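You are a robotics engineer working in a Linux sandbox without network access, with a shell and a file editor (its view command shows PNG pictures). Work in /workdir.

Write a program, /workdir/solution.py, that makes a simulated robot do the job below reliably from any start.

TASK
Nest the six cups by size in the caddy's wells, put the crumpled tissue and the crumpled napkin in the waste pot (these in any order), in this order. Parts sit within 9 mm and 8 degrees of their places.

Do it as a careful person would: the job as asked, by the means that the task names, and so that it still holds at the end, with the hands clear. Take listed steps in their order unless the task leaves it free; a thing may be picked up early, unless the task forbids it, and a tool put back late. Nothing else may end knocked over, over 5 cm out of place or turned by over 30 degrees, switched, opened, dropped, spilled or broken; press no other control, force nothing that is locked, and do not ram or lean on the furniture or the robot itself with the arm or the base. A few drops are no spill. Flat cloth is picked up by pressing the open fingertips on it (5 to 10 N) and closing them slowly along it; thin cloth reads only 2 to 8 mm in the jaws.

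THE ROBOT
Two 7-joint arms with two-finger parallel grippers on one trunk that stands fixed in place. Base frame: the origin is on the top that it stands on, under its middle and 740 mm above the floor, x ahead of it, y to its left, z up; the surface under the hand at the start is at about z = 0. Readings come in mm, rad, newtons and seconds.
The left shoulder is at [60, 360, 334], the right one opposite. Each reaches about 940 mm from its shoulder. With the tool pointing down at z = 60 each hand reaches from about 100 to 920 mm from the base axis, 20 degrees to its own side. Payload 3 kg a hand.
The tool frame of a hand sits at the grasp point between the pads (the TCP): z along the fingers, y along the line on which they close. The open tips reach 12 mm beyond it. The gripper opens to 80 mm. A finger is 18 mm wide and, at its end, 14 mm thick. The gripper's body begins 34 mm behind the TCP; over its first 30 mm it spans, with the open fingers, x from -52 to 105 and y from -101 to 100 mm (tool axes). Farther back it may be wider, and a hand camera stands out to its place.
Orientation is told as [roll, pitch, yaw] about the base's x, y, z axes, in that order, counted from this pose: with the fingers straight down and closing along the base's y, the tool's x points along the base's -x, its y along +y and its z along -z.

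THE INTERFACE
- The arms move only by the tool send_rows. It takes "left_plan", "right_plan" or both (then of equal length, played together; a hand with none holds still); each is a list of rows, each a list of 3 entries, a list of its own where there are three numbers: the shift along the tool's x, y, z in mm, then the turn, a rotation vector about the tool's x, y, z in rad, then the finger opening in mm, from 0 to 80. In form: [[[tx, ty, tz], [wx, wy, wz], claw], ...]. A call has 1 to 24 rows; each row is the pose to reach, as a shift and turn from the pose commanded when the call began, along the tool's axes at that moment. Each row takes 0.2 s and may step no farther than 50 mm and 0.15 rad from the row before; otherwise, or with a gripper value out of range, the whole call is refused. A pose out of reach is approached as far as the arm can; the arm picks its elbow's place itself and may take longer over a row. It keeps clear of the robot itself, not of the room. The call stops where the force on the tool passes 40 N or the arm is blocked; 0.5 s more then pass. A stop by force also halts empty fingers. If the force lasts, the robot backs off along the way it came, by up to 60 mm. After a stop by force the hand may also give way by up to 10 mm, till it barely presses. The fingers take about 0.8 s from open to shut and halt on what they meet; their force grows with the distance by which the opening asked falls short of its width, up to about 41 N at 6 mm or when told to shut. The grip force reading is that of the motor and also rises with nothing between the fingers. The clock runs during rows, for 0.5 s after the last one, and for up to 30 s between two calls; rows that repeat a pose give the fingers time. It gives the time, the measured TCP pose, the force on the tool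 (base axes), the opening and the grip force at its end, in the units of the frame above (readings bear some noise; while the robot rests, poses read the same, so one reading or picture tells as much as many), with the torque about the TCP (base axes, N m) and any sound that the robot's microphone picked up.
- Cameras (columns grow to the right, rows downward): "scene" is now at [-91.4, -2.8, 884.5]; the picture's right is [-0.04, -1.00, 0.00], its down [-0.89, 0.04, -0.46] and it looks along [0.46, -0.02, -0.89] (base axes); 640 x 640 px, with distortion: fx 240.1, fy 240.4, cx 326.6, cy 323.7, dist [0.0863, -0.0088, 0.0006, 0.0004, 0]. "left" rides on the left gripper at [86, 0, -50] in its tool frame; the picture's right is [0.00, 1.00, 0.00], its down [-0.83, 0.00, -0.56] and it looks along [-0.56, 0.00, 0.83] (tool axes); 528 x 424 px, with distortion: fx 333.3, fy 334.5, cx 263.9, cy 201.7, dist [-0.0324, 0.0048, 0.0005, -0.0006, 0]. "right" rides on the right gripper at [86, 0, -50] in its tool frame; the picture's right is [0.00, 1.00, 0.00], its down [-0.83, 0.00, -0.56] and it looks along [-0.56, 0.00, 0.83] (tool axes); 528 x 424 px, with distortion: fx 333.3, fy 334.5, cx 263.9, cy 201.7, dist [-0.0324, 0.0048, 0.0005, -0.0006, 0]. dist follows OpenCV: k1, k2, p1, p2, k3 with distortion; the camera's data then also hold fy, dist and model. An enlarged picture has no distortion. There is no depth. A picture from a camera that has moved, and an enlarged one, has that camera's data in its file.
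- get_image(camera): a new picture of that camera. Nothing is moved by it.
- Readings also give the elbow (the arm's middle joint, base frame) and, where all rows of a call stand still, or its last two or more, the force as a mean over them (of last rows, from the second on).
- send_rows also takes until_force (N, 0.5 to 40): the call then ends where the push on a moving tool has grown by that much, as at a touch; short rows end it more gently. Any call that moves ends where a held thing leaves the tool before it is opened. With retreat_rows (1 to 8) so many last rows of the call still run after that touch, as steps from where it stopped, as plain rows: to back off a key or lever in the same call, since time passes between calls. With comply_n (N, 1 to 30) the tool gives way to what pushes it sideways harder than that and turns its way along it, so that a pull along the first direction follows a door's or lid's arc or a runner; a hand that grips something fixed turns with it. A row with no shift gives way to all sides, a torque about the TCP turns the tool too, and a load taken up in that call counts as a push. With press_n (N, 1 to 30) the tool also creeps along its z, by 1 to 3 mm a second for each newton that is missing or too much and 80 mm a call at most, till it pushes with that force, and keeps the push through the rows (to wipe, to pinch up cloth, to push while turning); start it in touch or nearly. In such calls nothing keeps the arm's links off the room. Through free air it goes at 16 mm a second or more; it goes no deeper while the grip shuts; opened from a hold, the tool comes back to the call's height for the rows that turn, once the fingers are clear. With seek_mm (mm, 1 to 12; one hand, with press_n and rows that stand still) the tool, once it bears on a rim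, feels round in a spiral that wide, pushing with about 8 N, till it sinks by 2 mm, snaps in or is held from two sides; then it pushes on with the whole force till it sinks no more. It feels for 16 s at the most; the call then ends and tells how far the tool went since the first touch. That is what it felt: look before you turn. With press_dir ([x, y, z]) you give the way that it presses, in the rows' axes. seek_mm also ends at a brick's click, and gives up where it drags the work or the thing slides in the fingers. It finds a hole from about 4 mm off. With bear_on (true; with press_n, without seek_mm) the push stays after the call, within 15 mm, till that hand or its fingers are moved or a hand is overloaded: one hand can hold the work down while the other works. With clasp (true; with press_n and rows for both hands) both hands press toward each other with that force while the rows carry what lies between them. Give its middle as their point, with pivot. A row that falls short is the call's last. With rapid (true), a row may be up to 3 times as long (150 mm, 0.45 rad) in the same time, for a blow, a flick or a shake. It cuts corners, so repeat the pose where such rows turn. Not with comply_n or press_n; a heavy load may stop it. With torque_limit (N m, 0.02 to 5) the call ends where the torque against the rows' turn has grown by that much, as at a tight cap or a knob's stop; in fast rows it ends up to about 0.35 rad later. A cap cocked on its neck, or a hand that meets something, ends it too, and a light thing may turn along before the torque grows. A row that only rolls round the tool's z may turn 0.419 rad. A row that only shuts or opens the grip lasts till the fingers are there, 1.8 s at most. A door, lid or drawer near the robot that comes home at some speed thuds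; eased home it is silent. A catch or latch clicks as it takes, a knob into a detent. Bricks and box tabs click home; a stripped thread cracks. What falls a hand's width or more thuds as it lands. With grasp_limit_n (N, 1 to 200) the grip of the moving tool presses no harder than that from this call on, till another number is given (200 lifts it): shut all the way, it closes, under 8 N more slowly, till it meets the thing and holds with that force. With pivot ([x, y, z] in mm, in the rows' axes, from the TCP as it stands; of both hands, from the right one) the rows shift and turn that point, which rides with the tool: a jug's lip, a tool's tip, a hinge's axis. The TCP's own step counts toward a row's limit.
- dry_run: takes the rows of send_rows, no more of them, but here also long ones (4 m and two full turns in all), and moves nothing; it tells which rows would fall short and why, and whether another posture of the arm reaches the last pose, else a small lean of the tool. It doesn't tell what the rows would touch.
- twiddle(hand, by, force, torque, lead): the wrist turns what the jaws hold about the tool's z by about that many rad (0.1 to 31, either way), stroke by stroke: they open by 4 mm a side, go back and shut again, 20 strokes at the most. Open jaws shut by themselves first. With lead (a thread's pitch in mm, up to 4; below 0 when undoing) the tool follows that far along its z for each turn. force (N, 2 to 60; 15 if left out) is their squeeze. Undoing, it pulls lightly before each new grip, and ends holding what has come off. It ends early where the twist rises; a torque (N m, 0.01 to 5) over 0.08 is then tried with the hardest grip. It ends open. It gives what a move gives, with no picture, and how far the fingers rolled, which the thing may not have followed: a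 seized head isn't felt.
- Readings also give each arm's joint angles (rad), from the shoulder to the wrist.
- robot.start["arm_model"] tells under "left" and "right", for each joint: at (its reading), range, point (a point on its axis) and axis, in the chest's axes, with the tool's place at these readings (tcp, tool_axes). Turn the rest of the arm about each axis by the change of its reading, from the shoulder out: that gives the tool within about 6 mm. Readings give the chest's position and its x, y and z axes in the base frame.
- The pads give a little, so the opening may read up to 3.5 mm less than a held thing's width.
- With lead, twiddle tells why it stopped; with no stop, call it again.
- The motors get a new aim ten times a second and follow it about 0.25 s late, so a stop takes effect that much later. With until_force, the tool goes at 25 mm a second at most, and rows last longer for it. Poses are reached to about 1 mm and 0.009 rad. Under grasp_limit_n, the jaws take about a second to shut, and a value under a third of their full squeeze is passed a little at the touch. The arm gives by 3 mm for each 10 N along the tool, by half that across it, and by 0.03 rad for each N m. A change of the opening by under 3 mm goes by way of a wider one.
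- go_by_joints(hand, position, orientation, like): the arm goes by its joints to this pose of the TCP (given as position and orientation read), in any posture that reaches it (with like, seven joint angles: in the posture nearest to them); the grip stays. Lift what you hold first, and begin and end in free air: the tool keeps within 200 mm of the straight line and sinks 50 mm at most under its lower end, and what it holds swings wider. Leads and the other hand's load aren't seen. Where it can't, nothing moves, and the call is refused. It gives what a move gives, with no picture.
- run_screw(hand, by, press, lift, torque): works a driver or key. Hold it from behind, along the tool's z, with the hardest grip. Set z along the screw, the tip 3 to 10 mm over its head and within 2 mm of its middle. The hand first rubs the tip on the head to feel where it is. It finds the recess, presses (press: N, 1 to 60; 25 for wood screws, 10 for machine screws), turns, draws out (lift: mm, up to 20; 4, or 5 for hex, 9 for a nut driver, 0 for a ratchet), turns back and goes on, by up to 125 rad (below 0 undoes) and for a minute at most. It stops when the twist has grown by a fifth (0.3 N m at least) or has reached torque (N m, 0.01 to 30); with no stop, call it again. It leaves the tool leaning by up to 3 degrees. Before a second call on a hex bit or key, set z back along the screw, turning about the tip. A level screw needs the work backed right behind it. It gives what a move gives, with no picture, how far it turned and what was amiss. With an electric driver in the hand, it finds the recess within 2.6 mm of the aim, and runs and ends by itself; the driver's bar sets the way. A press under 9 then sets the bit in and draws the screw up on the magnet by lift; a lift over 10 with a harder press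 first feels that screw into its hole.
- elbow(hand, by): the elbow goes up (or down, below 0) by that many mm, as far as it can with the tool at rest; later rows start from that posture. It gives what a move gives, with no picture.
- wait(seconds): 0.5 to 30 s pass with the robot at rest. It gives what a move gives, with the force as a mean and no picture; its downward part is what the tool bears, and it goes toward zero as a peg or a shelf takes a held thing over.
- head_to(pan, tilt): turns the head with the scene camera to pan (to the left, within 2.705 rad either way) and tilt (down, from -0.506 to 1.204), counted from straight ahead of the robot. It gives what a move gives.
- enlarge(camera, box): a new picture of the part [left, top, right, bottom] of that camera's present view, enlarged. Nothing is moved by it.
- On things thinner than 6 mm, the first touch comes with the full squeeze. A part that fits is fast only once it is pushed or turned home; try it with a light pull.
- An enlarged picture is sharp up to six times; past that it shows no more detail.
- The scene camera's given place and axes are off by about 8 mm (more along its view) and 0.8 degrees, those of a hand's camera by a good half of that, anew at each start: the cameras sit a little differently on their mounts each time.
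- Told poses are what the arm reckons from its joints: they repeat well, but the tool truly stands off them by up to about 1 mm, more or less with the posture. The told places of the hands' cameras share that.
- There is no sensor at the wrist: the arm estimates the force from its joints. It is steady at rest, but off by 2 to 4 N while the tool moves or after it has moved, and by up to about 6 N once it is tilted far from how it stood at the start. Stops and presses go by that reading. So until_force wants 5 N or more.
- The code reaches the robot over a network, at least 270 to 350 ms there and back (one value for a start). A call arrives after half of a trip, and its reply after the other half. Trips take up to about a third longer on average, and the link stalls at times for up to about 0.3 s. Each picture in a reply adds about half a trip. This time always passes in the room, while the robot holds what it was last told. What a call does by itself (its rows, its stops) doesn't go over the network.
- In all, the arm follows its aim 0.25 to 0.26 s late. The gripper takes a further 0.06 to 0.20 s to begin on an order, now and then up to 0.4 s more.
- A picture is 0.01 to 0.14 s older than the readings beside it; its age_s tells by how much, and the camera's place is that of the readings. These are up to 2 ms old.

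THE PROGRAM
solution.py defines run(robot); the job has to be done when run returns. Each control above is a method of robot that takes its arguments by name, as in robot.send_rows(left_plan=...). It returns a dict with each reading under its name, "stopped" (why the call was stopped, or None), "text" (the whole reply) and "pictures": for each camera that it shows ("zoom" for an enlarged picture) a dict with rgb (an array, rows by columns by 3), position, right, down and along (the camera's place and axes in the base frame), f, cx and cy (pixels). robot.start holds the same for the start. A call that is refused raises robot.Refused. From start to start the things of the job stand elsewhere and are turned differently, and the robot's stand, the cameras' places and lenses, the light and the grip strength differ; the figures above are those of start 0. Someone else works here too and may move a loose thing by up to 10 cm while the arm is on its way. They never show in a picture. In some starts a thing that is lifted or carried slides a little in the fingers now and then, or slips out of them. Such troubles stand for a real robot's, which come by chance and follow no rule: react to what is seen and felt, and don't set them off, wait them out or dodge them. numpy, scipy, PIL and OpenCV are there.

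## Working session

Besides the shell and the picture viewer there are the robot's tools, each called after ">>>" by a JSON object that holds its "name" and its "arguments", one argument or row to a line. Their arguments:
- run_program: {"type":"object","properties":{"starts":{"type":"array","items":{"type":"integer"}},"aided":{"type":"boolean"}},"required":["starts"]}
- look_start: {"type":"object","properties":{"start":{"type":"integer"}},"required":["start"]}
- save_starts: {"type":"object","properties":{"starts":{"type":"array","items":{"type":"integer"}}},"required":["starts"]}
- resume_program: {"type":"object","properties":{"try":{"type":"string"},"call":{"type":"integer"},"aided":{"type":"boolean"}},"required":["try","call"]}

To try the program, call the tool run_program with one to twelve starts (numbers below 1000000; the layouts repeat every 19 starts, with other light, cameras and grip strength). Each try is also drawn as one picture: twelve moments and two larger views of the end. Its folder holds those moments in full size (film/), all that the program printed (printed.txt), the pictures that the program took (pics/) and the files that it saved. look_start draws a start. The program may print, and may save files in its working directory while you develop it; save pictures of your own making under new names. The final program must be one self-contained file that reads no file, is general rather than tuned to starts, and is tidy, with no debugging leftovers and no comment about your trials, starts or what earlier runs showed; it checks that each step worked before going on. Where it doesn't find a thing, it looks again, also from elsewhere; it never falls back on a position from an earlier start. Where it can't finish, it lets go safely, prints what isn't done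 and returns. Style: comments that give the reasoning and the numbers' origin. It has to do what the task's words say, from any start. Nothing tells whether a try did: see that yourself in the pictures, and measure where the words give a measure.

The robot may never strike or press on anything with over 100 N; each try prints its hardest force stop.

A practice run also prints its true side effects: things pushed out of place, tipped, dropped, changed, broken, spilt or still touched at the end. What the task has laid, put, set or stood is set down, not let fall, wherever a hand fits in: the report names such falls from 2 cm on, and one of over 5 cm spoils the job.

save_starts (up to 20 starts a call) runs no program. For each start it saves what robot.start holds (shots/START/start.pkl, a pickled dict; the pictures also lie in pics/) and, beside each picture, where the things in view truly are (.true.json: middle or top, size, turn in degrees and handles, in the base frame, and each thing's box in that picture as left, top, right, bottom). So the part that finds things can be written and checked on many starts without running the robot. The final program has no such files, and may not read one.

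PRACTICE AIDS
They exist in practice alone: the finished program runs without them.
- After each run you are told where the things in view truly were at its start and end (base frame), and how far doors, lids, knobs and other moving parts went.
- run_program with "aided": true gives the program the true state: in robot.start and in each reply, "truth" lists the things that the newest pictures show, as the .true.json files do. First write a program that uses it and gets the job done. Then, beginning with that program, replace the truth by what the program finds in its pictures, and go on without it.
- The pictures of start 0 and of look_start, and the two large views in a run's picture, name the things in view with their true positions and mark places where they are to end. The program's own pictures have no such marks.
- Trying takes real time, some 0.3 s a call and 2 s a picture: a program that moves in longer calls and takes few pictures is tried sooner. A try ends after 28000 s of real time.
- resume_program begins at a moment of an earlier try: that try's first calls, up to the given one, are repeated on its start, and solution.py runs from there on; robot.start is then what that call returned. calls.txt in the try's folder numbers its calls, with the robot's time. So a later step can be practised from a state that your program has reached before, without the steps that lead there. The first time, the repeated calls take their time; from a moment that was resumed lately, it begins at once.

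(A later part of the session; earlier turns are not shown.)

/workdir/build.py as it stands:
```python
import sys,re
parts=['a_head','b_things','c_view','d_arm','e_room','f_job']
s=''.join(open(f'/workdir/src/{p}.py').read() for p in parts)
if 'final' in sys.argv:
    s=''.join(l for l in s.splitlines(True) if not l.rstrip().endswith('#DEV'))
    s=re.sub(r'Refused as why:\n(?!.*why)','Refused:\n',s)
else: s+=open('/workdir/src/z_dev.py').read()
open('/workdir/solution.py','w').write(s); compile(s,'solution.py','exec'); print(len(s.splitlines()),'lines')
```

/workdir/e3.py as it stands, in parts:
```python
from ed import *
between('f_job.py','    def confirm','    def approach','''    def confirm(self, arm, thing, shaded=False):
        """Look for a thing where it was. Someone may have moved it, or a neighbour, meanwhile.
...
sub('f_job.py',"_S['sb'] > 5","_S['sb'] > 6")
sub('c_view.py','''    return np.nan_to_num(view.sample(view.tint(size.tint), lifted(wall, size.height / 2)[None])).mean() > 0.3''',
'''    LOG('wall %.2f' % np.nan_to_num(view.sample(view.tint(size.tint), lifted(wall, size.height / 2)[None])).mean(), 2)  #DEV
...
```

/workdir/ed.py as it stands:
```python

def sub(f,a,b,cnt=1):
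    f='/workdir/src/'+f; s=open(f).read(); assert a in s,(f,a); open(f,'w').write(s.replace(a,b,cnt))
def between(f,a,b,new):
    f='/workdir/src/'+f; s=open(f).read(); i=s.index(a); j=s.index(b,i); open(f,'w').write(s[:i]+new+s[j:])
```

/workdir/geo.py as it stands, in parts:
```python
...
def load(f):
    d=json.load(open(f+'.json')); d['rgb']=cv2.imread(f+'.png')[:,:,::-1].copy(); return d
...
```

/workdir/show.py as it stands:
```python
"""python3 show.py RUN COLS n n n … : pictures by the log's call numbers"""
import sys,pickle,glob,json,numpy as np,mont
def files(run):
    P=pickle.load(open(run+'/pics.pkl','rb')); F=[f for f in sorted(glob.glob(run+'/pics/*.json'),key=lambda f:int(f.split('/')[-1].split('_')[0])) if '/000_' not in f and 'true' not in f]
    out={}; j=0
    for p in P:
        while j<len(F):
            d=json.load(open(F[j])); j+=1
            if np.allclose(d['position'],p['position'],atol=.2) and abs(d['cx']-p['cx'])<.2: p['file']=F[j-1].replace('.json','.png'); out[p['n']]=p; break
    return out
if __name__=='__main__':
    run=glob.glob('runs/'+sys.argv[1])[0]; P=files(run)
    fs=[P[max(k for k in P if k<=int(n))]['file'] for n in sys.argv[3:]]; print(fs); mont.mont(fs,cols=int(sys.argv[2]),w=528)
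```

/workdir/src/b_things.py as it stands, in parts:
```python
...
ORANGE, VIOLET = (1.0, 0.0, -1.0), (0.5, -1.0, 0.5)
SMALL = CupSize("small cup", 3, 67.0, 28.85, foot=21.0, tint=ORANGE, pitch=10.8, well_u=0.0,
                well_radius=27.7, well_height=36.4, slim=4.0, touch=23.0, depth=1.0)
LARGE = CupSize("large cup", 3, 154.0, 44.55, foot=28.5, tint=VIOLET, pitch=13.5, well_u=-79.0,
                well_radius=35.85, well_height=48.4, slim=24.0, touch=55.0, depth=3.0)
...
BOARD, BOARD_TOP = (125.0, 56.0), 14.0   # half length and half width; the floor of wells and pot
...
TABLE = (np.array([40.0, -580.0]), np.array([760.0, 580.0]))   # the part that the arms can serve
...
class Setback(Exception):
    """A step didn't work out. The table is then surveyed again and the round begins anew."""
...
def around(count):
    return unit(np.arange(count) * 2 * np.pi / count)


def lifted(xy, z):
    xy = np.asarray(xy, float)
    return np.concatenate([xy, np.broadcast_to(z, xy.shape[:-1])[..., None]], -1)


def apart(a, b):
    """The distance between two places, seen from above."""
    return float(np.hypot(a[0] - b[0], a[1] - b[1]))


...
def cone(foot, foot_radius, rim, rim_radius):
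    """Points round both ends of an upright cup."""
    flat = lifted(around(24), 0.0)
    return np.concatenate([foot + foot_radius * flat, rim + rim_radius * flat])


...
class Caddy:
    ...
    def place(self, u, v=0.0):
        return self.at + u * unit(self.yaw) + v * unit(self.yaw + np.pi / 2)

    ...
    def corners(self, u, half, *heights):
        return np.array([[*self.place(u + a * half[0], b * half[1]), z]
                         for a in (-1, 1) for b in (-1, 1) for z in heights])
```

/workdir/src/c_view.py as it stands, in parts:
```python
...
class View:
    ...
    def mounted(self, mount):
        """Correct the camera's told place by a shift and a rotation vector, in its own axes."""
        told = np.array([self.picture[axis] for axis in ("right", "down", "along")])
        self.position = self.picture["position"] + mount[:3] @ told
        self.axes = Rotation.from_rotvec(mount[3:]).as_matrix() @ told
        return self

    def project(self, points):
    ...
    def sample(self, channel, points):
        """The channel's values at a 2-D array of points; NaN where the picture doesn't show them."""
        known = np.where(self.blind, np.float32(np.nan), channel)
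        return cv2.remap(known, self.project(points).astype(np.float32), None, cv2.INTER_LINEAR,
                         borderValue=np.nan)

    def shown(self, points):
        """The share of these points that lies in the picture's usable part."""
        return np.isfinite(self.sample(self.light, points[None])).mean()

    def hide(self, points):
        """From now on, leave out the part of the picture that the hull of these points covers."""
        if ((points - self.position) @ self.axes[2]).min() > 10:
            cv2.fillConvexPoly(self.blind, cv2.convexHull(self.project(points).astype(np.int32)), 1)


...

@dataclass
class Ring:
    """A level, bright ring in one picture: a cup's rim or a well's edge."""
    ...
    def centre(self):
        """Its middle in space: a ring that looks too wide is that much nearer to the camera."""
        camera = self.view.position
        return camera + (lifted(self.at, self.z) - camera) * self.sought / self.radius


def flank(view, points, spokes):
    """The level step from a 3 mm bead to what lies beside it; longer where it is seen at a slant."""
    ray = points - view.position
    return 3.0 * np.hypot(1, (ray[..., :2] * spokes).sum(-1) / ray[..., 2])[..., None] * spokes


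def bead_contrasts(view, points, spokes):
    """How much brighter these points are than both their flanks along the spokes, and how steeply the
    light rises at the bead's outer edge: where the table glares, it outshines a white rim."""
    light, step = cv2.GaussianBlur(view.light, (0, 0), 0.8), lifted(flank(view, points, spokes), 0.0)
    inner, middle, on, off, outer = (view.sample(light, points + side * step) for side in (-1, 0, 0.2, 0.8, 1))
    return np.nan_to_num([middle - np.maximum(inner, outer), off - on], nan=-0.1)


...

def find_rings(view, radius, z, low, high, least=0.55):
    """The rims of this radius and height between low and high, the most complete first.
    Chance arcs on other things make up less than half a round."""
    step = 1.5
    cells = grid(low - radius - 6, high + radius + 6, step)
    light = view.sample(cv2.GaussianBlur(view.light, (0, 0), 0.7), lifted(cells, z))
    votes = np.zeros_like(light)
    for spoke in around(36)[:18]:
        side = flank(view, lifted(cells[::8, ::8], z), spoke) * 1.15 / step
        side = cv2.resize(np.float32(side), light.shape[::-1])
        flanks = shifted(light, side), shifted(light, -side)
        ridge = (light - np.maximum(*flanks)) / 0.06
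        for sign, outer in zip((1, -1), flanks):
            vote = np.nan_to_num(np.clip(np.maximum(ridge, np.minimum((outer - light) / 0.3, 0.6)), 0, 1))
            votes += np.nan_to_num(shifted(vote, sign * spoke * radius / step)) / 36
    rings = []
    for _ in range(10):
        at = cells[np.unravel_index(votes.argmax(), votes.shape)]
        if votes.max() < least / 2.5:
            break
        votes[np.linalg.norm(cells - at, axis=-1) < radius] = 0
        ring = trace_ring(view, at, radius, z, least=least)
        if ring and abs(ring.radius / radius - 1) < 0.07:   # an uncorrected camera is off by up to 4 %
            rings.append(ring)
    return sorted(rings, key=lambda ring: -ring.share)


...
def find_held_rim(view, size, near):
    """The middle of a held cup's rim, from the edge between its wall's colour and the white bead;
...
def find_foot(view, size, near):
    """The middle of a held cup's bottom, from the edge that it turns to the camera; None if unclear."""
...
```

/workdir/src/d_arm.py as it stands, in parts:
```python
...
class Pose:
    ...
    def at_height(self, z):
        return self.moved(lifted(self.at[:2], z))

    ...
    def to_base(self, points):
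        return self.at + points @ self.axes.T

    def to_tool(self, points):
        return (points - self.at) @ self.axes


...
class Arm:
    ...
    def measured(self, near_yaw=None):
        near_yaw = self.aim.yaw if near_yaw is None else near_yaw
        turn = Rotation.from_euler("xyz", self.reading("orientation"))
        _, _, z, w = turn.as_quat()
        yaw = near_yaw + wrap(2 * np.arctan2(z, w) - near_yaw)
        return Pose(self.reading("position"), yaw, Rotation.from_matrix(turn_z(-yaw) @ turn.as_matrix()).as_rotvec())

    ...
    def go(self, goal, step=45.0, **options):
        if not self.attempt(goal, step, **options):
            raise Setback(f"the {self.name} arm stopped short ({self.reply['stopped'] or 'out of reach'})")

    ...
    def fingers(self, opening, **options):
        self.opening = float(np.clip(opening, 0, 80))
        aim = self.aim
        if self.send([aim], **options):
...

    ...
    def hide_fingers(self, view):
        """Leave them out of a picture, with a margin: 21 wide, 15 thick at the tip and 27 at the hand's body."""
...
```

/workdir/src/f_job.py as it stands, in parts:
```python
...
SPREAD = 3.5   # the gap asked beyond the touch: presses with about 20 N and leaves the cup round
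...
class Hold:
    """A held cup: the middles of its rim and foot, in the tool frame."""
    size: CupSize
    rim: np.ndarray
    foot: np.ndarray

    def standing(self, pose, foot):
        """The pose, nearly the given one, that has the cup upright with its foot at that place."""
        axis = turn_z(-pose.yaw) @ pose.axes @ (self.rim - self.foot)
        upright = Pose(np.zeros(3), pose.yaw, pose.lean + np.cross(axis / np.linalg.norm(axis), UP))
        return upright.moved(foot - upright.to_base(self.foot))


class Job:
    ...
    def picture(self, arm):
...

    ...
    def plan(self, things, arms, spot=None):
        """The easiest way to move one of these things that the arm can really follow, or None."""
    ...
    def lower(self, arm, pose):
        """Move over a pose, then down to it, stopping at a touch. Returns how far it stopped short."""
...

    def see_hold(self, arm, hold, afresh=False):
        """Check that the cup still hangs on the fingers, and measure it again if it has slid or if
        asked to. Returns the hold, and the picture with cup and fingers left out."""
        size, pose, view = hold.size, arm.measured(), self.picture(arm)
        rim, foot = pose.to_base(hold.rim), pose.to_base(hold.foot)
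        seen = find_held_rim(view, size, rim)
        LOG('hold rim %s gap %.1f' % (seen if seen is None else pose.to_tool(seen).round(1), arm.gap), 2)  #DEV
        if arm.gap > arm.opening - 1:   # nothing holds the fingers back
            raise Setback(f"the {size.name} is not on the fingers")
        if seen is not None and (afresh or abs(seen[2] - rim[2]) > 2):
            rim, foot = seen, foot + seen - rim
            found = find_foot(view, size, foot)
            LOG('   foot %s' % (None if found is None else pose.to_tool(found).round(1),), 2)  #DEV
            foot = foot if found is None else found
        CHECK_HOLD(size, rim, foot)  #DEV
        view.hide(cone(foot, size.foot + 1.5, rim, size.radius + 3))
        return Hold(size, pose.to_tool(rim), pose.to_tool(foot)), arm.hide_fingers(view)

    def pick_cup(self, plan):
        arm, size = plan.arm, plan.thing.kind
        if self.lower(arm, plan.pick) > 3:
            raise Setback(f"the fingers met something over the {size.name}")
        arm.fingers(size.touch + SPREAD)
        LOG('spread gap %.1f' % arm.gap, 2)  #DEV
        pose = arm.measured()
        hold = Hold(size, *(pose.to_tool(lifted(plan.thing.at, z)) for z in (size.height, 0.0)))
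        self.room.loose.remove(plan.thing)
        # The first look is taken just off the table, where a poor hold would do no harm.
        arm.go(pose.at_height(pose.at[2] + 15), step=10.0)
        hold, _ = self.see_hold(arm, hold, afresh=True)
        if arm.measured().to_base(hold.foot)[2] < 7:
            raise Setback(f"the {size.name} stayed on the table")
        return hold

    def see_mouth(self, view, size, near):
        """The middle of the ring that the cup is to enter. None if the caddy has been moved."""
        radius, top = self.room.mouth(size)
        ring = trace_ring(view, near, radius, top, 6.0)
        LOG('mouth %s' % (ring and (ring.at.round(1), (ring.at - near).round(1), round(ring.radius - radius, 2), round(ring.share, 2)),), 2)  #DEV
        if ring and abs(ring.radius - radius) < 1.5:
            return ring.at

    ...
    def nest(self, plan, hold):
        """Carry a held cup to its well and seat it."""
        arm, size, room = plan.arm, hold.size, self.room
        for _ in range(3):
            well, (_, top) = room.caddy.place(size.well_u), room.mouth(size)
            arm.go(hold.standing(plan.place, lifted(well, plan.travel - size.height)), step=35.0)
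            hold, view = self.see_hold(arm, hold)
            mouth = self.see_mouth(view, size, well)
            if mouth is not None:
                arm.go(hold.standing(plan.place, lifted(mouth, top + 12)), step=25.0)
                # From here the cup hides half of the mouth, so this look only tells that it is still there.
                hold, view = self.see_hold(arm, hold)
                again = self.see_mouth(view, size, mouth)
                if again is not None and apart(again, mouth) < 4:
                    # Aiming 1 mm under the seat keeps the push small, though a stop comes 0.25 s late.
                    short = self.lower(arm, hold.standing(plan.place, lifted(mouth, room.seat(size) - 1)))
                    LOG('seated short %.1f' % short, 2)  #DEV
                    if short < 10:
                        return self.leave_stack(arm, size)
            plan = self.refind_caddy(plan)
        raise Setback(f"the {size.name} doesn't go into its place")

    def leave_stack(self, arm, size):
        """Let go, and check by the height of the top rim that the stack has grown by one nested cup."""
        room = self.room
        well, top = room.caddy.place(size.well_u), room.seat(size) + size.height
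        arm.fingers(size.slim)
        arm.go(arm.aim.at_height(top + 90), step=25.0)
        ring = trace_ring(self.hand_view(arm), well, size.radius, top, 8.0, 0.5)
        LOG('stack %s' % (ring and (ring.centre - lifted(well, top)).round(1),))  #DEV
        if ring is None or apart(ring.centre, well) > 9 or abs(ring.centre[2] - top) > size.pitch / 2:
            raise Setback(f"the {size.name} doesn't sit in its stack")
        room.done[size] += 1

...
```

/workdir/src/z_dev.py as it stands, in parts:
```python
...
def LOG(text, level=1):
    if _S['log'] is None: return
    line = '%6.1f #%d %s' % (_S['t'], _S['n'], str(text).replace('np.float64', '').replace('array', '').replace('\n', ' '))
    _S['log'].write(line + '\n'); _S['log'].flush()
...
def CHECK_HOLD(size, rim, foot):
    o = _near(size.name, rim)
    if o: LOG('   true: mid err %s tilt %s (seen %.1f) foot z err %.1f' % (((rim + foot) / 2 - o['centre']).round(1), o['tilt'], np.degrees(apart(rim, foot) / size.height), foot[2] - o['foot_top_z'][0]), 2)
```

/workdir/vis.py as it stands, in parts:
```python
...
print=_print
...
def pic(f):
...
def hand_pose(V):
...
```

View /workdir/m.png

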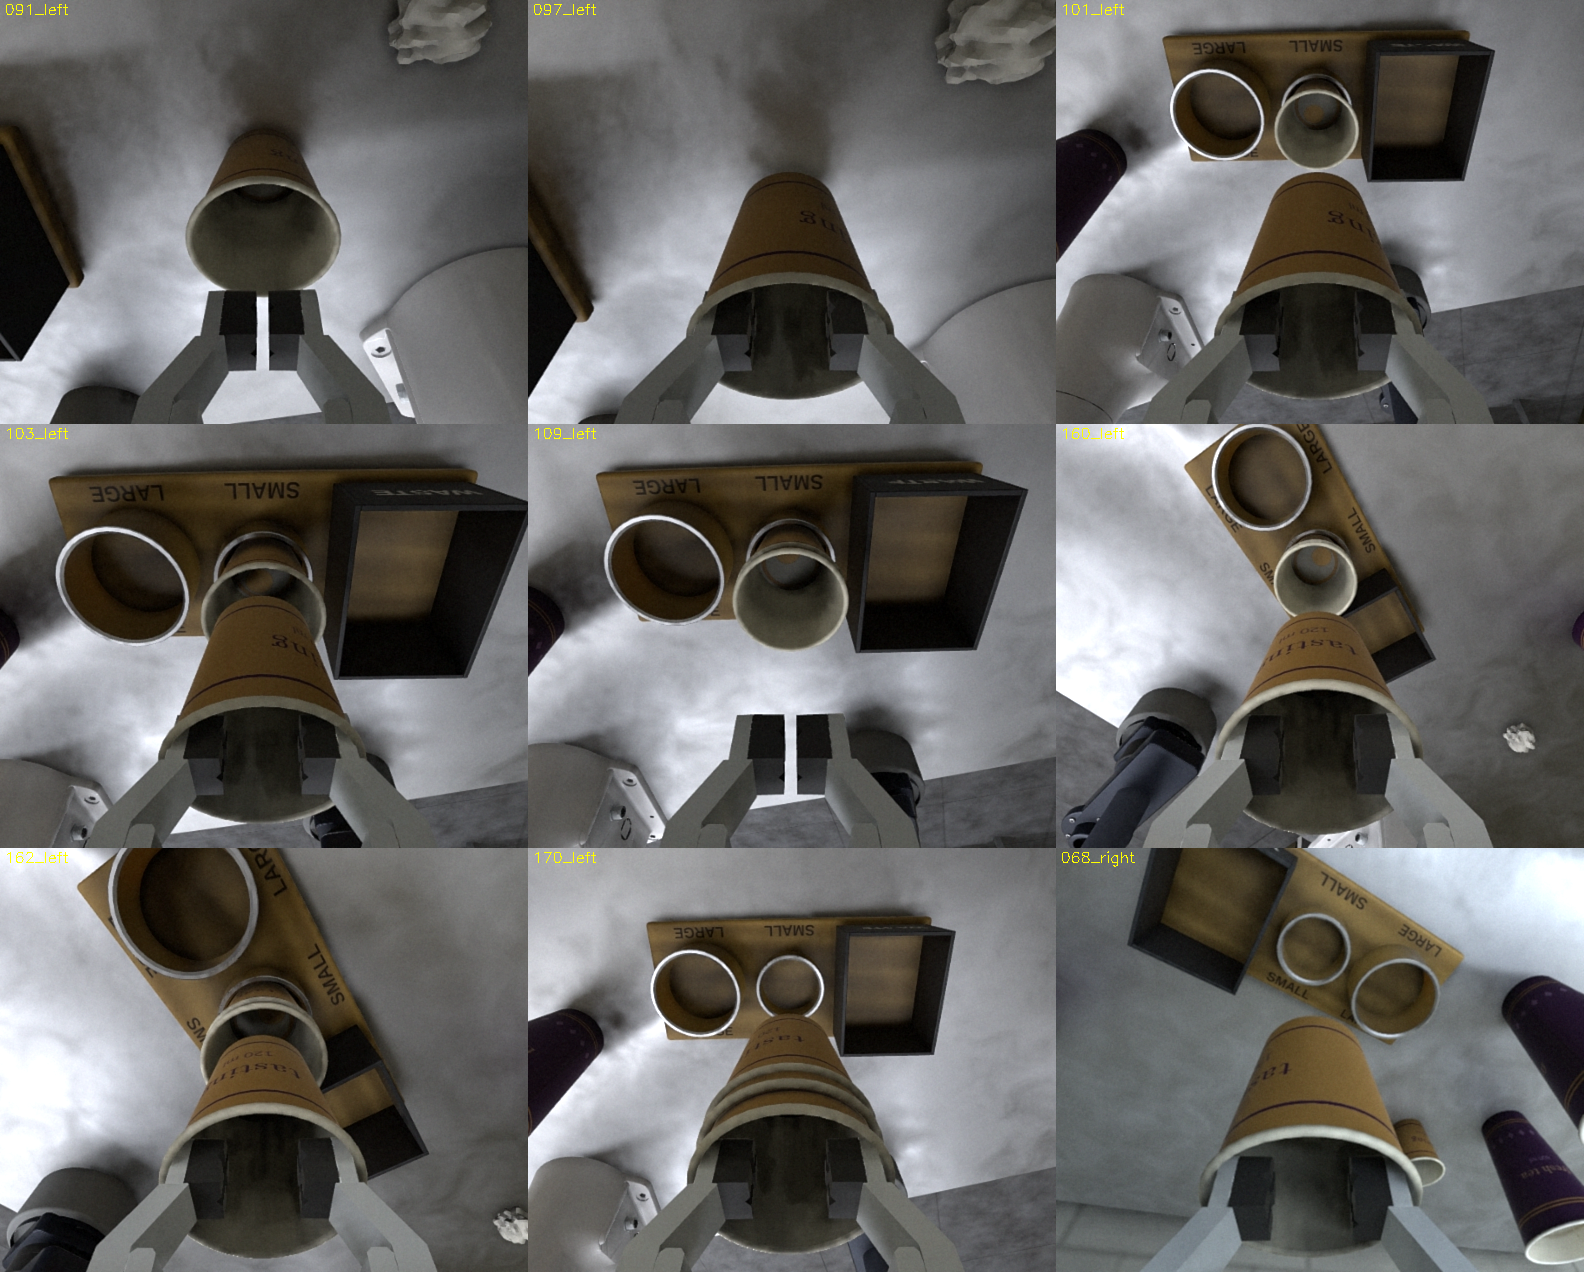

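```bash
cd /workdir; cat > ds.py <<'EOF'
from vis import *
import show
def dataset(pat):
    for run in sorted(glob.glob('runs/'+pat)):
        P=show.files(run)
        for n,p in P.items():
            yield run,n,p
def true_rings(p):
    T=p['truth'] or []; out=[]
    cups=[o for o in T if 'used cup' in o['name']]
    for o in cups:
        size=SMALL if 'small' in o['name'] else LARGE
        if o['tilt']>3: continue
        z=o['foot_top_z'][0]
        if z>60: continue
        if any(q is not o and apart(q['centre'],o['centre'])<20 and 0<q['centre'][2]-o['centre'][2]<40 for q in cups): continue
        out.append((size.name[0]+('s' if z>8 else ''),np.array(o['centre'][:2],float),size.radius,size.height+(z if z>8 else 0)))
    for o in T:
        if o['name']=='cup caddy':
            c=Caddy(np.array(o['centre'][:2],float),np.radians(o['yaw']))
            for size in (SMALL,LARGE):
                w=c.place(size.well_u)
                if not any(apart(q['centre'],w)<20 and q['foot_top_z'][0]<45 for q in cups): out.append(('w',w,size.well_radius,size.well_height))
    return out
EOF
cat > t15.py <<'EOF'
from ds import *
from collections import defaultdict
def bead_score(view, at, radii, z):
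    spokes = around(90)
    points = lifted(at + radii[:, None] * spokes[:, None], z)
    step = lifted(flank(view, points, spokes[:, None]), 0.0)
    def rise(channel, edge):
        channel = cv2.GaussianBlur(channel, (0, 0), 0.8)
        return gaussian_filter1d(np.nan_to_num(view.sample(channel, points + (edge + 0.3) * step) - view.sample(channel, points + (edge - 0.3) * step)), 1.5, axis=0, mode="wrap")
    inner = rise(view.light, -0.5)
    outer = np.sqrt(rise(view.light, 0.5) ** 2 + (0.5 * rise(view.warm, 0.5)) ** 2)
    return inner / (abs(inner) + K) + outer / (outer + K)
K=0.1
def trace2(view, at, sought, z, slack=4.0, least=0.25, TH=0.7):
    spokes, radius = around(90), sought
    for reach, swell in ((slack, 1.5), (1.0, 0.75)):
        offsets = np.arange(-12, 12.1, 0.25)
        score = bead_score(view, at, radius + offsets, z)
        tries = np.stack(np.meshgrid(*(np.linspace(-a, a, n) for a, n in ((reach, 17), (reach, 17), (swell, 7)))), -1).reshape(-1, 3)
        index = np.round((tries @ lifted(spokes, 1.0).T + 12) / 0.25).astype(int).clip(0, len(offsets) - 1)
        total = score[np.arange(90), index].mean(1) - 0.01 * (radius + tries[:, 2] - sought) ** 2
        best = tries[total.argmax()]
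        at, radius = at + best[:2], radius + best[2]
    offsets = np.arange(-1.5, 1.6, 0.25)
    score = bead_score(view, at, radius + offsets, z)
    best = score.argmax(1)
    lit = (score.max(1) > TH) & (abs(offsets[best]) < 1.1)
    if lit.mean() < least: return None
    crest = at + (radius + offsets[best])[lit, None] * spokes[lit]
    r = Ring(view, z, sought, at, radius, lit.mean(), view.project(lifted(crest, z))); r.mean = total.max()
    return r
if __name__=='__main__' or 1:
    R=defaultdict(list); rng=np.random.default_rng(0)
    for run,n,p in dataset('013_*'):
        if n>260: continue
        V=pic(p['file'])
        if V.camera!='scene': 
            pass
        tag=p['tags'][0] if V.camera=='scene' else next(t for t in p['tags'] if t not in('picture','hand_view'))
        if tag=='confirm' and V.position[2]<200: tag='near'
        if tag=='see_hold' and V.position[2]<240: tag='low'
        for kind,at,r,z in true_rings(p):
            if V.shown(lifted(at+r*around(12),z))<1: continue
            if V.camera!='scene' and tag in('near','low','see_hold','leave_stack','confirm') and apart(at,hand_pose(V)[0])>25: continue
            s=at+rng.uniform(-2.5,2.5,2); row=[]
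            for f in (trace_ring,trace2):
                g=f(V,s,r,z,6.0,0.1); row+=[np.nan]*3 if g is None else [apart(g.at,at),g.radius-r,g.share]
            R[tag,kind].append(row+[g.mean if g else np.nan])
    for k,v in sorted(R.items()):
        v=np.array(v); q=lambda c,p:'/'.join('%.2f'%x for x in np.nanpercentile(v[:,c],p))
        print('%-22s %3d | old e %s dr %s sh %s | new e %s dr %s sh %s mean %s'%(' '.join(k),len(v),q(0,[50,95]),q(1,[5,95]),q(2,[5,50]),q(3,[50,95]),q(4,[5,95]),q(5,[5,50]),q(6,[5,50])))
EOF
time python3 t15.py 2>&1 | grep -v Warn; python3 -c "
import pickle;P=pickle.load(open('/workdir/runs/013_start0/pics.pkl','rb'));print(P[20]['truth'][:3],P[20]['tags'])"
```

```text
confirm s                8 | old e 1.52/3.12 dr -1.43/0.48 sh 0.53/0.81 | new e 0.78/1.41 dr -0.50/0.00 sh 0.82/0.91 mean 1.40/1.49
confirm ss               2 | old e 0.51/0.86 dr 0.28/0.31 sh 1.00/1.00 | new e 0.52/0.64 dr 0.00/0.00 sh 0.88/0.93 mean 1.49/1.50
head_view l             42 | old e 1.13/2.42 dr -0.25/0.03 sh 1.00/1.00 | new e 0.88/2.15 dr 0.00/0.25 sh 1.00/1.00 mean 1.56/1.58
head_view s             20 | old e 0.73/1.71 dr -0.21/-0.03 sh 0.91/1.00 | new e 0.72/1.41 dr 0.00/0.00 sh 0.96/1.00 mean 1.48/1.53
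head_view ss             8 | old e 1.07/1.74 dr -0.14/-0.08 sh 0.96/0.99 | new e 0.83/1.44 dr 0.00/0.00 sh 1.00/1.00 mean 1.51/1.54
head_view w             22 | old e 1.86/2.21 dr -0.13/0.15 sh 0.86/0.87 | new e 1.52/2.06 dr -0.25/0.00 sh 0.96/0.98 mean 1.52/1.53
leave_stack ss           4 | old e 1.39/2.24 dr -1.37/0.10 sh 0.79/0.82 | new e 1.32/1.77 dr -0.25/0.21 sh 0.93/1.00 mean 1.51/1.56
look_from l             31 | old e 1.88/3.13 dr -1.51/0.13 sh 0.69/1.00 | new e 0.80/2.84 dr -0.50/0.00 sh 0.80/1.00 mean 1.31/1.53
look_from s             48 | old e 1.21/2.17 dr -1.09/0.27 sh 0.42/1.00 | new e 0.90/1.84 dr -0.41/0.75 sh 0.45/1.00 mean 0.87/1.45
look_from ss            20 | old e 1.17/1.54 dr -0.35/0.42 sh 0.86/0.97 | new e 0.99/1.32 dr -0.02/0.25 sh 0.84/1.00 mean 1.42/1.49
look_from w             56 | old e 1.84/2.65 dr -1.63/0.37 sh 0.57/0.92 | new e 1.54/2.35 dr -1.31/0.25 sh 0.69/0.96 mean 1.21/1.52
low ss                  15 | old e 1.82/3.21 dr -1.24/1.55 sh 0.47/0.57 | new e 1.86/3.72 dr -0.62/1.07 sh 0.51/0.67 mean 1.11/1.25
low w                    2 | old e 1.29/1.63 dr 0.30/0.49 sh 0.62/0.64 | new e 2.04/3.16 dr 0.30/1.20 sh 0.66/0.70 mean 1.13/1.20
near s                   8 | old e 1.89/3.68 dr -1.02/1.79 sh 0.51/0.57 | new e 1.68/2.83 dr -0.82/0.66 sh 0.74/0.80 mean 1.18/1.37
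near ss                  2 | old e 1.78/1.87 dr 0.50/0.62 sh 0.70/0.71 | new e 2.33/2.34 dr 0.76/0.99 sh 0.84/0.85 mean 1.43/1.43
refind_caddy ss          6 | old e 0.94/1.10 dr -0.05/0.06 sh 0.86/0.92 | new e 0.95/1.12 dr 0.00/0.25 sh 0.90/0.95 mean 1.44/1.52
refind_caddy w          11 | old e 1.82/2.59 dr -0.71/1.49 sh 0.46/0.91 | new e 1.30/2.33 dr -0.75/0.25 sh 0.63/0.93 mean 1.13/1.59
see_hold ss              9 | old e 0.90/1.29 dr -0.17/0.06 sh 0.79/0.83 | new e 0.88/1.36 dr 0.00/0.25 sh 0.82/0.89 mean 1.36/1.44
see_hold w               4 | old e 1.77/2.20 dr 0.09/0.29 sh 0.86/0.95 | new e 1.07/1.19 dr -1.06/0.21 sh 0.73/0.95 mean 1.55/1.62
[{'name': 'cup caddy', 'centre': [268.0, 17.0, 35.0], 'size': [250.0, 112.0, 69.0], 'yaw': -105.0, 'tilt': 0, 'foot_top_z': [0.0, 69.0]}, {'name': 'small used cup', 'centre': [232.0, -232.0, 34.0], 'size': [62.0, 59.0, 68.0], 'yaw': 120.0, 'tilt': 0, 'foot_top_z': [0.0, 68.0]}, {'name': 'small used cup', 'centre': [483.0, 203.0, 34.0], 'size': [62.0, 59.0, 68.0], 'yaw': -9.0, 'tilt': 0, 'foot_top_z': [0.0, 68.0]}] ['head_view', 'find_caddy', 'survey', 'one_round', 'work', 'run']
real	0m11.219s
user	0m21.539s
sys	0m0.177s
```

```bash
cd /workdir; cat > e4.py <<'EOF'
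from ed import *
between('c_view.py','def bead_contrasts','def find_rings','''def bead_scores(view, at, radii, z):
    """How much like a rim's bead the picture is at these radii along each of SPOKES, up to 2. A bead is
    brighter than the cup's inside and differs from what lies outside; in the hand's shade the table
    may outshine it. Each of its two edges counts half at a contrast of 0.1, ten times the grain."""
    points = lifted(at + radii[:, None] * SPOKES[:, None], z)
    step = lifted(flank(view, points, SPOKES[:, None]), 0.0)

    def rise(channel, edge):
        inside, outside = (view.sample(cv2.GaussianBlur(channel, (0, 0), 0.8), points + (edge + side) * step)
                           for side in (-0.3, 0.3))
        return gaussian_filter1d(np.nan_to_num(outside - inside), 1.5, axis=0, mode="wrap")

    inner, outer = rise(view.light, -0.5), np.hypot(rise(view.light, 0.5), rise(view.warm, 0.5) / 2)
    return inner / (abs(inner) + 0.1) + outer / (outer + 0.1)


def trace_ring(view, at, sought, z, slack=4.0, least=0.3):
    """Find a rim or edge within slack of the given circle, over at least that share of its round."""
    circle, step = np.array([*at, sought], float), 0.25
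    offsets = np.arange(-12, 12.1, step)
    for reach, swell in ((slack, 1.5), (1.0, 0.75)):   # try shifts and radii: first coarsely, then finely
        scores = bead_scores(view, circle[:2], circle[2] + offsets, z)
        tries = np.stack(np.meshgrid(*(np.linspace(-a, a, n) for a, n in ((reach, 17), (reach, 17), (swell, 7)))), -1).reshape(-1, 3)
        index = np.round((tries @ lifted(SPOKES, 1.0).T - offsets[0]) / step).astype(int).clip(0, len(offsets) - 1)
        total = scores[np.arange(len(SPOKES)), index].mean(1) - 0.01 * (circle[2] + tries[:, 2] - sought) ** 2
        circle += tries[total.argmax()]
    offsets = np.arange(-1.5, 1.6, step)
    scores = bead_scores(view, circle[:2], circle[2] + offsets, z)
    crests = offsets[scores.argmax(1)]
    clear = (scores.max(1) > 0.9) & (abs(crests) < 1.1)
    if clear.mean() >= least:
        pixels = view.project(lifted(circle[:2] + (circle[2] + crests)[clear, None] * SPOKES[clear], z))
        return Ring(view, z, sought, circle[:2], circle[2], clear.mean(), pixels)


''')
sub('c_view.py','''@dataclass
class Ring:''','''SPOKES = around(90)


@dataclass
class Ring:''')
EOF
python3 e4.py; cat > t16.py <<'EOF'
from ds import *
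from collections import defaultdict
import sys
T=defaultdict(list); F=defaultdict(list); t0=time.time(); cnt=0
for run,n,p in dataset(sys.argv[1]):
    if n>int(sys.argv[2]): continue
    V=pic(p['file']); tag=p['tags'][0] if V.camera=='scene' else next(t for t in p['tags'] if t not in('picture','hand_view'))
    if tag in('see_hold','refind_caddy','leave_stack') or tag=='confirm' and V.position[2]<200: continue
    if n<39: V.mounted(np.zeros(6)); tag+='0'
    cad=[o for o in p['truth'] if o['name']=='cup caddy']
    if cad:
        c=Caddy(np.array(cad[0]['centre'][:2],float),np.radians(cad[0]['yaw'])); V.hide(c.corners(0,np.add(BOARD,10),0,BOARD_TOP,100))
    TR=true_rings(p); cnt+=1
    for size in (LARGE,SMALL):
        rs=find_rings(V,size.radius,size.height,*TABLE,least=0.25)
        mine=[t for t in TR if t[0]==size.name[0]]
        for r in rs:
            if not any(apart(r.at,t[1])<30 for t in mine): F[tag,size.name].append((round(r.share,2),run[-9:],n,r.at.round().tolist()))
        for t in mine:
            if V.shown(lifted(t[1]+t[2]*around(12),t[3]))<1: continue
            T[tag,size.name].append((round(max([r.share for r in rs if apart(r.at,t[1])<30],default=0),2),run[-9:],n,t[1].tolist()))
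        for r in rs:
            if r.share>.55: V.hide(cone(lifted(r.at,0),size.foot+4,lifted(r.at,size.height+1),size.radius+4))
print((time.time()-t0)/cnt)
for k in sorted(T): print(k,len(T[k]),'worst true',str(sorted(T[k])[:3]).replace('np.float64',''),'\n     false',str(sorted(F[k])[::-1][:3]).replace('np.float64',''))
EOF
python3 t16.py '013_*' 200
```

```text
1.0931130521437702
('confirm', 'small cup') 8 worst true [((0.8), '13_start9', 71, [246.0, -251.0]), ((0.83), '13_start0', 70, [232.0, -232.0]), ((0.87), '13_start9', 122, [599.0, 18.0])] 
     false [((0.46), '13_start9', 45, [355.0, 158.0]), ((0.44), '13_start9', 122, [537.0, 219.0]), ((0.43), '13_start9', 189, [344.0, -296.0])]
('head_view', 'large cup') 27 worst true [((1.0), '13_start0', 40, [273.0, 249.0]), ((1.0), '13_start0', 40, [445.0, 329.0]), ((1.0), '13_start0', 41, [427.0, -258.0])] 
     false [((0.33), '13_start0', 184, [348.0, 294.0]), ((0.33), '13_start0', 40, [45.0, 287.0]), ((0.32), '13_start0', 156, [45.0, 288.0])]
('head_view', 'small cup') 13 worst true [((0.96), '13_start9', 41, [395.0, -7.0]), ((1.0), '13_start0', 40, [483.0, 203.0]), ((1.0), '13_start0', 41, [232.0, -232.0])] 
     false [((1.0), '13_start0', 184, [496.0, 209.0]), ((1.0), '13_start0', 156, [496.0, 209.0]), ((0.32), '13_start9', 65, [46.0, 273.0])]
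('head_view0', 'large cup') 6 worst true [((1.0), '13_start0', 4, [273.0, 249.0]), ((1.0), '13_start0', 4, [445.0, 329.0]), ((1.0), '13_start0', 5, [427.0, -258.0])] 
     false [((0.33), '13_start0', 4, [50.0, 273.0]), ((0.32), '13_start0', 4, [353.0, 284.0]), ((0.3), '13_start9', 4, [32.0, 283.0])]
('head_view0', 'small cup') 6 worst true [((0.97), '13_start9', 5, [395.0, -7.0]), ((1.0), '13_start0', 4, [483.0, 203.0]), ((1.0), '13_start0', 5, [232.0, -232.0])] 
     false [((0.31), '13_start9', 4, [30.0, 272.0]), ((0.27), '13_start0', 4, [49.0, 259.0])]
('look_from', 'large cup') 17 worst true [((0.79), '13_start0', 188, [445.0, 329.0]), ((0.81), '13_start0', 95, [445.0, 329.0]), ((0.82), '13_start0', 160, [445.0, 329.0])] 
     false [((0.32), '13_start9', 181, [575.0, 197.0]), ((0.32), '13_start0', 176, [58.0, -51.0]), ((0.32), '13_start0', 111, [58.0, -51.0])]
('look_from', 'small cup') 14 worst true [((0.64), '13_start9', 175, [599.0, 18.0]), ((0.66), '13_start9', 109, [599.0, 18.0]), ((0.79), '13_start9', 96, [599.0, 18.0])] 
     false [((1.0), '13_start0', 191, [498.0, 205.0]), ((1.0), '13_start0', 163, [499.0, 205.0]), ((0.92), '13_start0', 179, [482.0, 219.0])]
('look_from0', 'large cup') 6 worst true [((0.8), '13_start0', 18, [445.0, 329.0]), ((0.83), '13_start9', 35, [417.0, -206.0]), ((0.98), '13_start0', 35, [427.0, -258.0])] 
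     false [((0.4), '13_start0', 38, [66.0, -58.0]), ((0.34), '13_start9', 29, [315.0, 24.0]), ((0.32), '13_start9', 35, [528.0, -29.0])]
('look_from0', 'small cup') 25 worst true [(0, '13_start0', 15, [483.0, 203.0]), (0, '13_start0', 29, [483.0, 203.0]), ((0.37), '13_start0', 12, [417.0, -82.0])] 
     false [((0.53), '13_start9', 21, [472.0, 263.0]), ((0.53), '13_start0', 18, [296.0, 261.0]), ((0.52), '13_start0', 26, [277.0, 218.0])]
```

```bash
cd /workdir; cat > e5.py <<'EOF'
from ed import *
sub('b_things.py','pitch=10.8','pitch=9.5')
sub('c_view.py','least=0.55):','least=0.6):')
sub('c_view.py','Chance arcs on other things make up less than half a round.','Chance arcs on other things make up about half a round at most.')
sub('f_job.py','''    foot: np.ndarray

    def standing''','''    foot: np.ndarray
    bias: np.ndarray   # where the camera sees the rim, less where it is: up to 4 mm from so close

    def standing''')
between('f_job.py','    def see_hold','    def see_mouth','''    def see_hold(self, arm, hold, afresh=False):
        """Check that the cup still hangs on the fingers, and measure it again if it has slid or if
        asked to. Returns the hold, and the picture with cup and fingers left out."""
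        size, pose, view = hold.size, arm.measured(), self.picture(arm)
        if arm.gap > arm.opening - 1:   # nothing holds the fingers back
            raise Setback(f"the {size.name} is not on the fingers")
        rim, foot = pose.to_base(hold.rim), pose.to_base(hold.foot)
        seen = find_held_rim(view, size, rim + hold.bias)
        slid = np.zeros(3) if seen is None else seen - hold.bias - rim
        LOG('hold slid %s gap %.1f' % (seen if seen is None else slid[2].round(1), arm.gap), 2)  #DEV
        if afresh or abs(slid[2]) > 2:
            rim, foot = rim + slid, foot + slid
            found = find_foot(view, size, foot)
            LOG('   foot moved %s' % (None if found is None else (found - foot).round(1),), 2)  #DEV
            foot = foot if found is None else found
        CHECK_HOLD(size, rim, foot)  #DEV
        view.hide(cone(foot, size.foot + 1.5, rim + hold.bias, size.radius + 3))
        return replace(hold, rim=pose.to_tool(rim), foot=pose.to_tool(foot)), arm.hide_fingers(view)

    def pick_cup(self, plan):
        arm, size = plan.arm, plan.thing.kind
        if self.lower(arm, plan.pick) > 3:
            raise Setback(f"the fingers met something over the {size.name}")
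        arm.fingers(size.touch + SPREAD)
        # The spread fingers have centred the cup on themselves; it still stands on the table.
        pose = arm.measured()
        rim, foot = (lifted(pose.at[:2], z) for z in (size.height, 0.0))
        seen = find_held_rim(self.picture(arm), size, rim)
        LOG('spread gap %.1f bias %s' % (arm.gap, seen if seen is None else (seen - rim)[2]), 2)  #DEV
        if seen is None or abs(seen - rim)[2] > 7:
            raise Setback(f"the fingers are not in the {size.name}")
        self.room.loose.remove(plan.thing)
        # The next look is taken just off the table, where a poor hold would do no harm.
        arm.go(pose.at_height(pose.at[2] + 15), step=10.0)
        hold, _ = self.see_hold(arm, Hold(size, pose.to_tool(rim), pose.to_tool(foot), seen - rim), afresh=True)
        if arm.measured().to_base(hold.foot)[2] < 10:
            raise Setback(f"the {size.name} slides off the fingers")
        return hold

''')
sub('f_job.py','if short < 10:','if short < 14:   # on the well\\\'s edge it would be 22, on a rim 57'.replace("\\'","'"))
sub('f_job.py','''        if ring is None or apart(ring.centre, well) > 9 or abs(ring.centre[2] - top) > size.pitch / 2:''','''        if ring is None or np.linalg.norm(ring.centre - lifted(well, top)) > 9:''')
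sub('z_dev.py',"    if o: LOG('   true","    if o and abs(o['centre'][2] - (rim + foot)[2] / 2) < 40: LOG('   true")
EOF
python3 e5.py; python3 build.py; cat > lg.sh <<'EOF'
#!/bin/bash
# lg.sh RUN [extra grep -v]
grep -v "score\|contrast\|survey\|short r\|short l\|wall ${2:+\|$2}" runs/$1/log.txt | cut -c1-${W:-170}
EOF
chmod +x lg.sh
```

```text
1318 lines
```

>>> {"name": "run_program", "arguments": {
  "starts": [0,9],
  "aided": true
}}

```text
start 0: the program ran to its end; ended at 375 s after 202 calls; force stops 0; side effects: none; picture: runs/014_start0/film.png
truly, at the start (base frame, mm): cup caddy middle [268.0, 17.0, 35.0], turned -105.0 degrees; small used cup middle [232.0, -232.0, 34.0], turned 120.0 degrees; small used cup middle [483.0, 203.0, 34.0], turned -9.0 degrees; small used cup middle [417.0, -82.0, 34.0], turned -69.0 degrees; large used cup middle [273.0, 249.0, 78.0], turned 168.0 degrees; large used cup middle [445.0, 329.0, 78.0], turned 38.0 degrees; large used cup middle [427.0, -258.0, 78.0], turned -11.0 degrees; crumpled tissue middle [282.0, -323.0, 14.0], turned 74.0 degrees; waste pot top [247.0, -61.0, 14.0], turned -105.0 degrees; crumpled napkin middle [263.0, 416.0, 12.0], turned -51.0 degrees
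truly, at the end (base frame, mm): cup caddy middle [268.0, 17.0, 35.0], turned -105.0 degrees; small used cup middle [267.0, 16.0, 57.0], turned 115.0 degrees; small used cup middle [267.0, 16.0, 66.0], turned -10.0 degrees; small used cup middle [267.0, 16.0, 48.0], turned -101.0 degrees; large used cup middle [273.0, 249.0, 78.0], turned 168.0 degrees; large used cup middle [445.0, 329.0, 78.0], turned 38.0 degrees; large used cup middle [427.0, -258.0, 78.0], turned -11.0 degrees; crumpled tissue middle [282.0, -323.0, 14.0], turned 74.0 degrees; waste pot top [247.0, -61.0, 14.0], turned -105.0 degrees; crumpled napkin middle [263.0, 416.0, 12.0], turned -51.0 degrees
Setback: the fingers are not in the small cup.
Setback: the fingers are not in the small cup.
Setback: the large cup is no longer where it was.
Setback: the large cup is no longer where it was.
Setback: the large cup is no longer where it was.
Setback: the large cup is no longer where it was.
Setback: the large cup is no longer where it was.
small cups in the caddy: 3 of 3
large cups in the caddy: 0 of 3
paper wads in the caddy: 0 of 2

start 9: the program ran to its end; ended at 353 s after 187 calls; force stops 0; side effects: none; picture: runs/014_start9/film.png
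truly, at the start (base frame, mm): cup caddy middle [227.0, -39.0, 35.0], turned -94.0 degrees; small used cup middle [246.0, -251.0, 34.0], turned 82.0 degrees; small used cup middle [599.0, 18.0, 34.0], turned -10.0 degrees; small used cup middle [395.0, -7.0, 34.0], turned -177.0 degrees; large used cup middle [331.0, 190.0, 78.0], turned 168.0 degrees; large used cup middle [516.0, 264.0, 78.0], turned 152.0 degrees; large used cup middle [417.0, -206.0, 78.0], turned -99.0 degrees; crumpled tissue middle [378.0, -348.0, 14.0], turned 72.0 degrees; waste pot top [222.0, -119.0, 14.0], turned -94.0 degrees; crumpled napkin middle [366.0, 322.0, 12.0], turned 118.0 degrees
truly, at the end (base frame, mm): cup caddy middle [227.0, -39.0, 35.0], turned -94.0 degrees; small used cup middle [227.0, -37.0, 57.0], turned 81.0 degrees; small used cup middle [227.0, -37.0, 68.0], turned -13.0 degrees; small used cup middle [227.0, -37.0, 48.0], turned 171.0 degrees; large used cup middle [331.0, 190.0, 78.0], turned 168.0 degrees; large used cup middle [516.0, 264.0, 78.0], turned 152.0 degrees; large used cup middle [417.0, -206.0, 78.0], turned -99.0 degrees; crumpled tissue middle [378.0, -348.0, 14.0], turned 72.0 degrees; waste pot top [222.0, -119.0, 14.0], turned -94.0 degrees; crumpled napkin middle [366.0, 322.0, 12.0], turned 118.0 degrees
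Setback: the large cup is no longer where it was.
Setback: the large cup is no longer where it was.
Setback: the large cup is no longer where it was.
Setback: the large cup is no longer where it was.
Setback: the large cup is no longer where it was.
Setback: the large cup is no longer where it was.
Setback: the large cup is no longer where it was.
small cups in the caddy: 3 of 3
large cups in the caddy: 0 of 3
paper wads in the caddy: 0 of 2
```

```bash
cd /workdir; grep -v "score\|survey\|short r\|short l" runs/014_start0/log.txt | cut -c1-150 | sed -n 1,92p | grep -v "mouth\|plan"; echo; grep -A12 "plan .* large" runs/014_start9/log.txt | head -14 | cut -c1-150
```

```text
  74.4 #38 calibrated 34 rings misfit 0.73 [('scene', 8), ('left', 13), ('right', 13)]
  88.1 #44 seen small cup [416.2 -81. ] err [-0.8  1. ]
  91.3 #46 near ring ((0.63), (29.1))
  91.3 #46 wall 0.49
  91.3 #46 seen small cup [417.6 -80.6] err [0.5 1.4]
  96.9 #50 rim contrast 0.89
  96.9 #50 spread gap 22.6 bias 0.0
  99.1 #52 rim contrast 0.83
  99.1 #52 hold slid 0.5 gap 22.8
  99.1 #52 foot contrast 0.40
  99.1 #52    foot moved [-1.  -0.5  0. ]
  99.1 #52    true: mid err [ 0.5  0.5 -0.9] tilt 0 (seen 1.1) foot z err 0.6
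 104.6 #55 rim contrast 1.06
 104.6 #55 hold slid -1.0 gap 22.8
 104.6 #55    true: mid err [ 0.5  0.9 -0.5] tilt 1 (seen 0.1) foot z err 1.0
 107.6 #57 rim contrast 1.19
 107.6 #57 hold slid -0.5 gap 22.8
 107.6 #57    true: mid err [ 1.1  0.5 -0.7] tilt 1 (seen 0.1) foot z err 0.8
 111.9 #59 seated short 1.5
 115.6 #62 stack [0.5 2.1 1.2]
 137.2 #71 seen small cup [ 230.4 -231.6] err [-1.6  0.4]
 140.5 #73 near ring ((0.67), (28.8))
 140.5 #73 wall 0.45
 140.5 #73 seen small cup [ 231.6 -232.5] err [-0.4 -0.5]
 146.5 #77 rim contrast 0.27
 146.5 #77 spread gap 22.6 bias None
 150.7 #80 Setback: the fingers are not in the small cup.
 174.4 #90 seen small cup [ 230.8 -231.3] err [-1.2  0.7]
 177.7 #92 near ring ((0.68), (28.8))
 177.7 #92 wall 0.42
 177.7 #92 seen small cup [ 231.6 -231.7] err [-0.4  0.3]
 183.4 #96 rim contrast 0.30
 183.4 #96 spread gap 23.0 bias None
 187.5 #99 Setback: the fingers are not in the small cup.
 211.0 #109 seen small cup [ 231.3 -231.2] err [-0.7  0.8]
 214.2 #111 near ring ((0.66), (28.8))
 214.2 #111 wall 0.44
 214.2 #111 seen small cup [ 231.9 -231.8] err [-0.1  0.2]
 219.9 #115 rim contrast 0.32
 219.9 #115 spread gap 22.8 bias -1.0
 222.1 #117 rim contrast 0.34
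 222.1 #117 hold slid 0.0 gap 23.0
 222.1 #117 foot contrast 0.45
 222.1 #117    foot moved [0.5 0.  0. ]
 222.1 #117    true: mid err [ 0.3  0.1 -0.6] tilt 0 (seen 0.4) foot z err -0.1
 228.0 #120 rim contrast 0.54
 228.0 #120 hold slid 0.0 gap 23.0
 228.0 #120    true: mid err [ 0.1  0.6 -0.5] tilt 0 (seen 0.4) foot z err -0.0
 230.6 #122 rim contrast 0.47
 230.6 #122 hold slid -0.5 gap 23.0
 230.6 #122    true: mid err [-0.2 -0.1 -0.7] tilt 1 (seen 0.3) foot z err 0.8
 236.1 #124 seated short 5.1
 239.7 #127 stack [-2.   2.2 -1.3]
 257.5 #135 seen small cup [483.2 203.8] err [0.2 0.8]
 260.7 #137 near ring ((0.64), (29.1))
 260.7 #137 wall 0.50
 260.7 #137 seen small cup [483.3 204.7] err [0.3 1.7]
 266.6 #141 rim contrast 0.73
 266.6 #141 spread gap 22.6 bias 1.0
 268.8 #143 rim contrast 0.77
 268.8 #143 hold slid -1.0 gap 22.8
 268.8 #143 foot contrast 0.40
 268.8 #143    foot moved [ 0.5 -0.5  0. ]
 268.8 #143    true: mid err [ 0.2  0.3 -1.5] tilt 1 (seen 0.6) foot z err -1.0
 274.9 #146 rim contrast 0.46
 274.9 #146 hold slid 0.5 gap 22.8
 274.9 #146    true: mid err [ 0.7  1.5 -2.6] tilt 0 (seen 0.4) foot z err -1.1
 277.6 #148 rim contrast 0.49
 277.6 #148 hold slid 0.0 gap 22.8
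 283.2 #150 seated short 4.1
 286.7 #153 stack [-0.8  0.4  1.2]
 298.9 #160 seen large cup [ 426.8 -257.1] err [-0.2  0.9]
 302.1 #162 near ring ((0.58), (45.0))
 302.1 #162 wall 0.06
 302.1 #162 Setback: the large cup is no longer where it was.
 314.5 #169 seen large cup [ 427.4 -257.5] err [0.4 0.5]
 317.6 #171 near ring ((0.71), (45.0))
 317.6 #171 wall 0.14
 317.6 #171 Setback: the large cup is no longer where it was.

 222.2 #122 plan right large cup at [ 417. -206.] cost 0.4 pick yaw 1.05 lean 0.00 room 124 place yaw 1.57 lean 0.00 room 84 refusals 0
 230.1 #124 seen large cup [ 417.  -205.2] err [0.  0.8]
 233.2 #126 near ring ((0.63), (44.8))
 233.2 #126 wall 0.05
 233.2 #126 Setback: the large cup is no longer where it was.
 239.2 #130 caddy score scene 1.42
 239.2 #130 survey caddy [228. -39.] -95 err (([ 1., -0.]), (-0.5)) l[331 190]e0 l[ 417 -206]e0 l[515 264]e1 p[ 378 -346]e2 p[364 319]e4
 239.2 #131 plan right large cup at [ 417. -206.] cost 0.7 pick yaw 1.05 lean 0.00 room 124 place yaw 1.57 lean 0.00 room 84 refusals 0
 247.0 #133 seen large cup [ 416.9 -205.2] err [-0.1  0.8]
 250.1 #135 near ring ((0.67), (44.6))
 250.1 #135 wall 0.03
 250.1 #135 Setback: the large cup is no longer where it was.
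 256.3 #139 caddy score scene 1.42
 256.3 #139 survey caddy [228. -39.] -95 err (([ 1., -0.]), (-0.5)) l[331 190]e0 l[ 417 -206]e0 l[515 264]e1 p[ 378 -345]e3 p[363 320]e4
```

```bash
cd /workdir; python3 show.py 014_start0 3 77 160 162; cp m.png m2.png;  python3 show.py 014_start9 3 124 126 135; python3 -c "
import cv2,numpy as np; cv2.imwrite('m.png',np.vstack([cv2.imread('m2.png'),cv2.imread('m.png')]))"
```

```text
['runs/014_start0/pics/097_left.png', 'runs/014_start0/pics/192_right.png', 'runs/014_start0/pics/194_right.png']
['runs/014_start9/pics/153_right.png', 'runs/014_start9/pics/155_right.png', 'runs/014_start9/pics/165_right.png']
```

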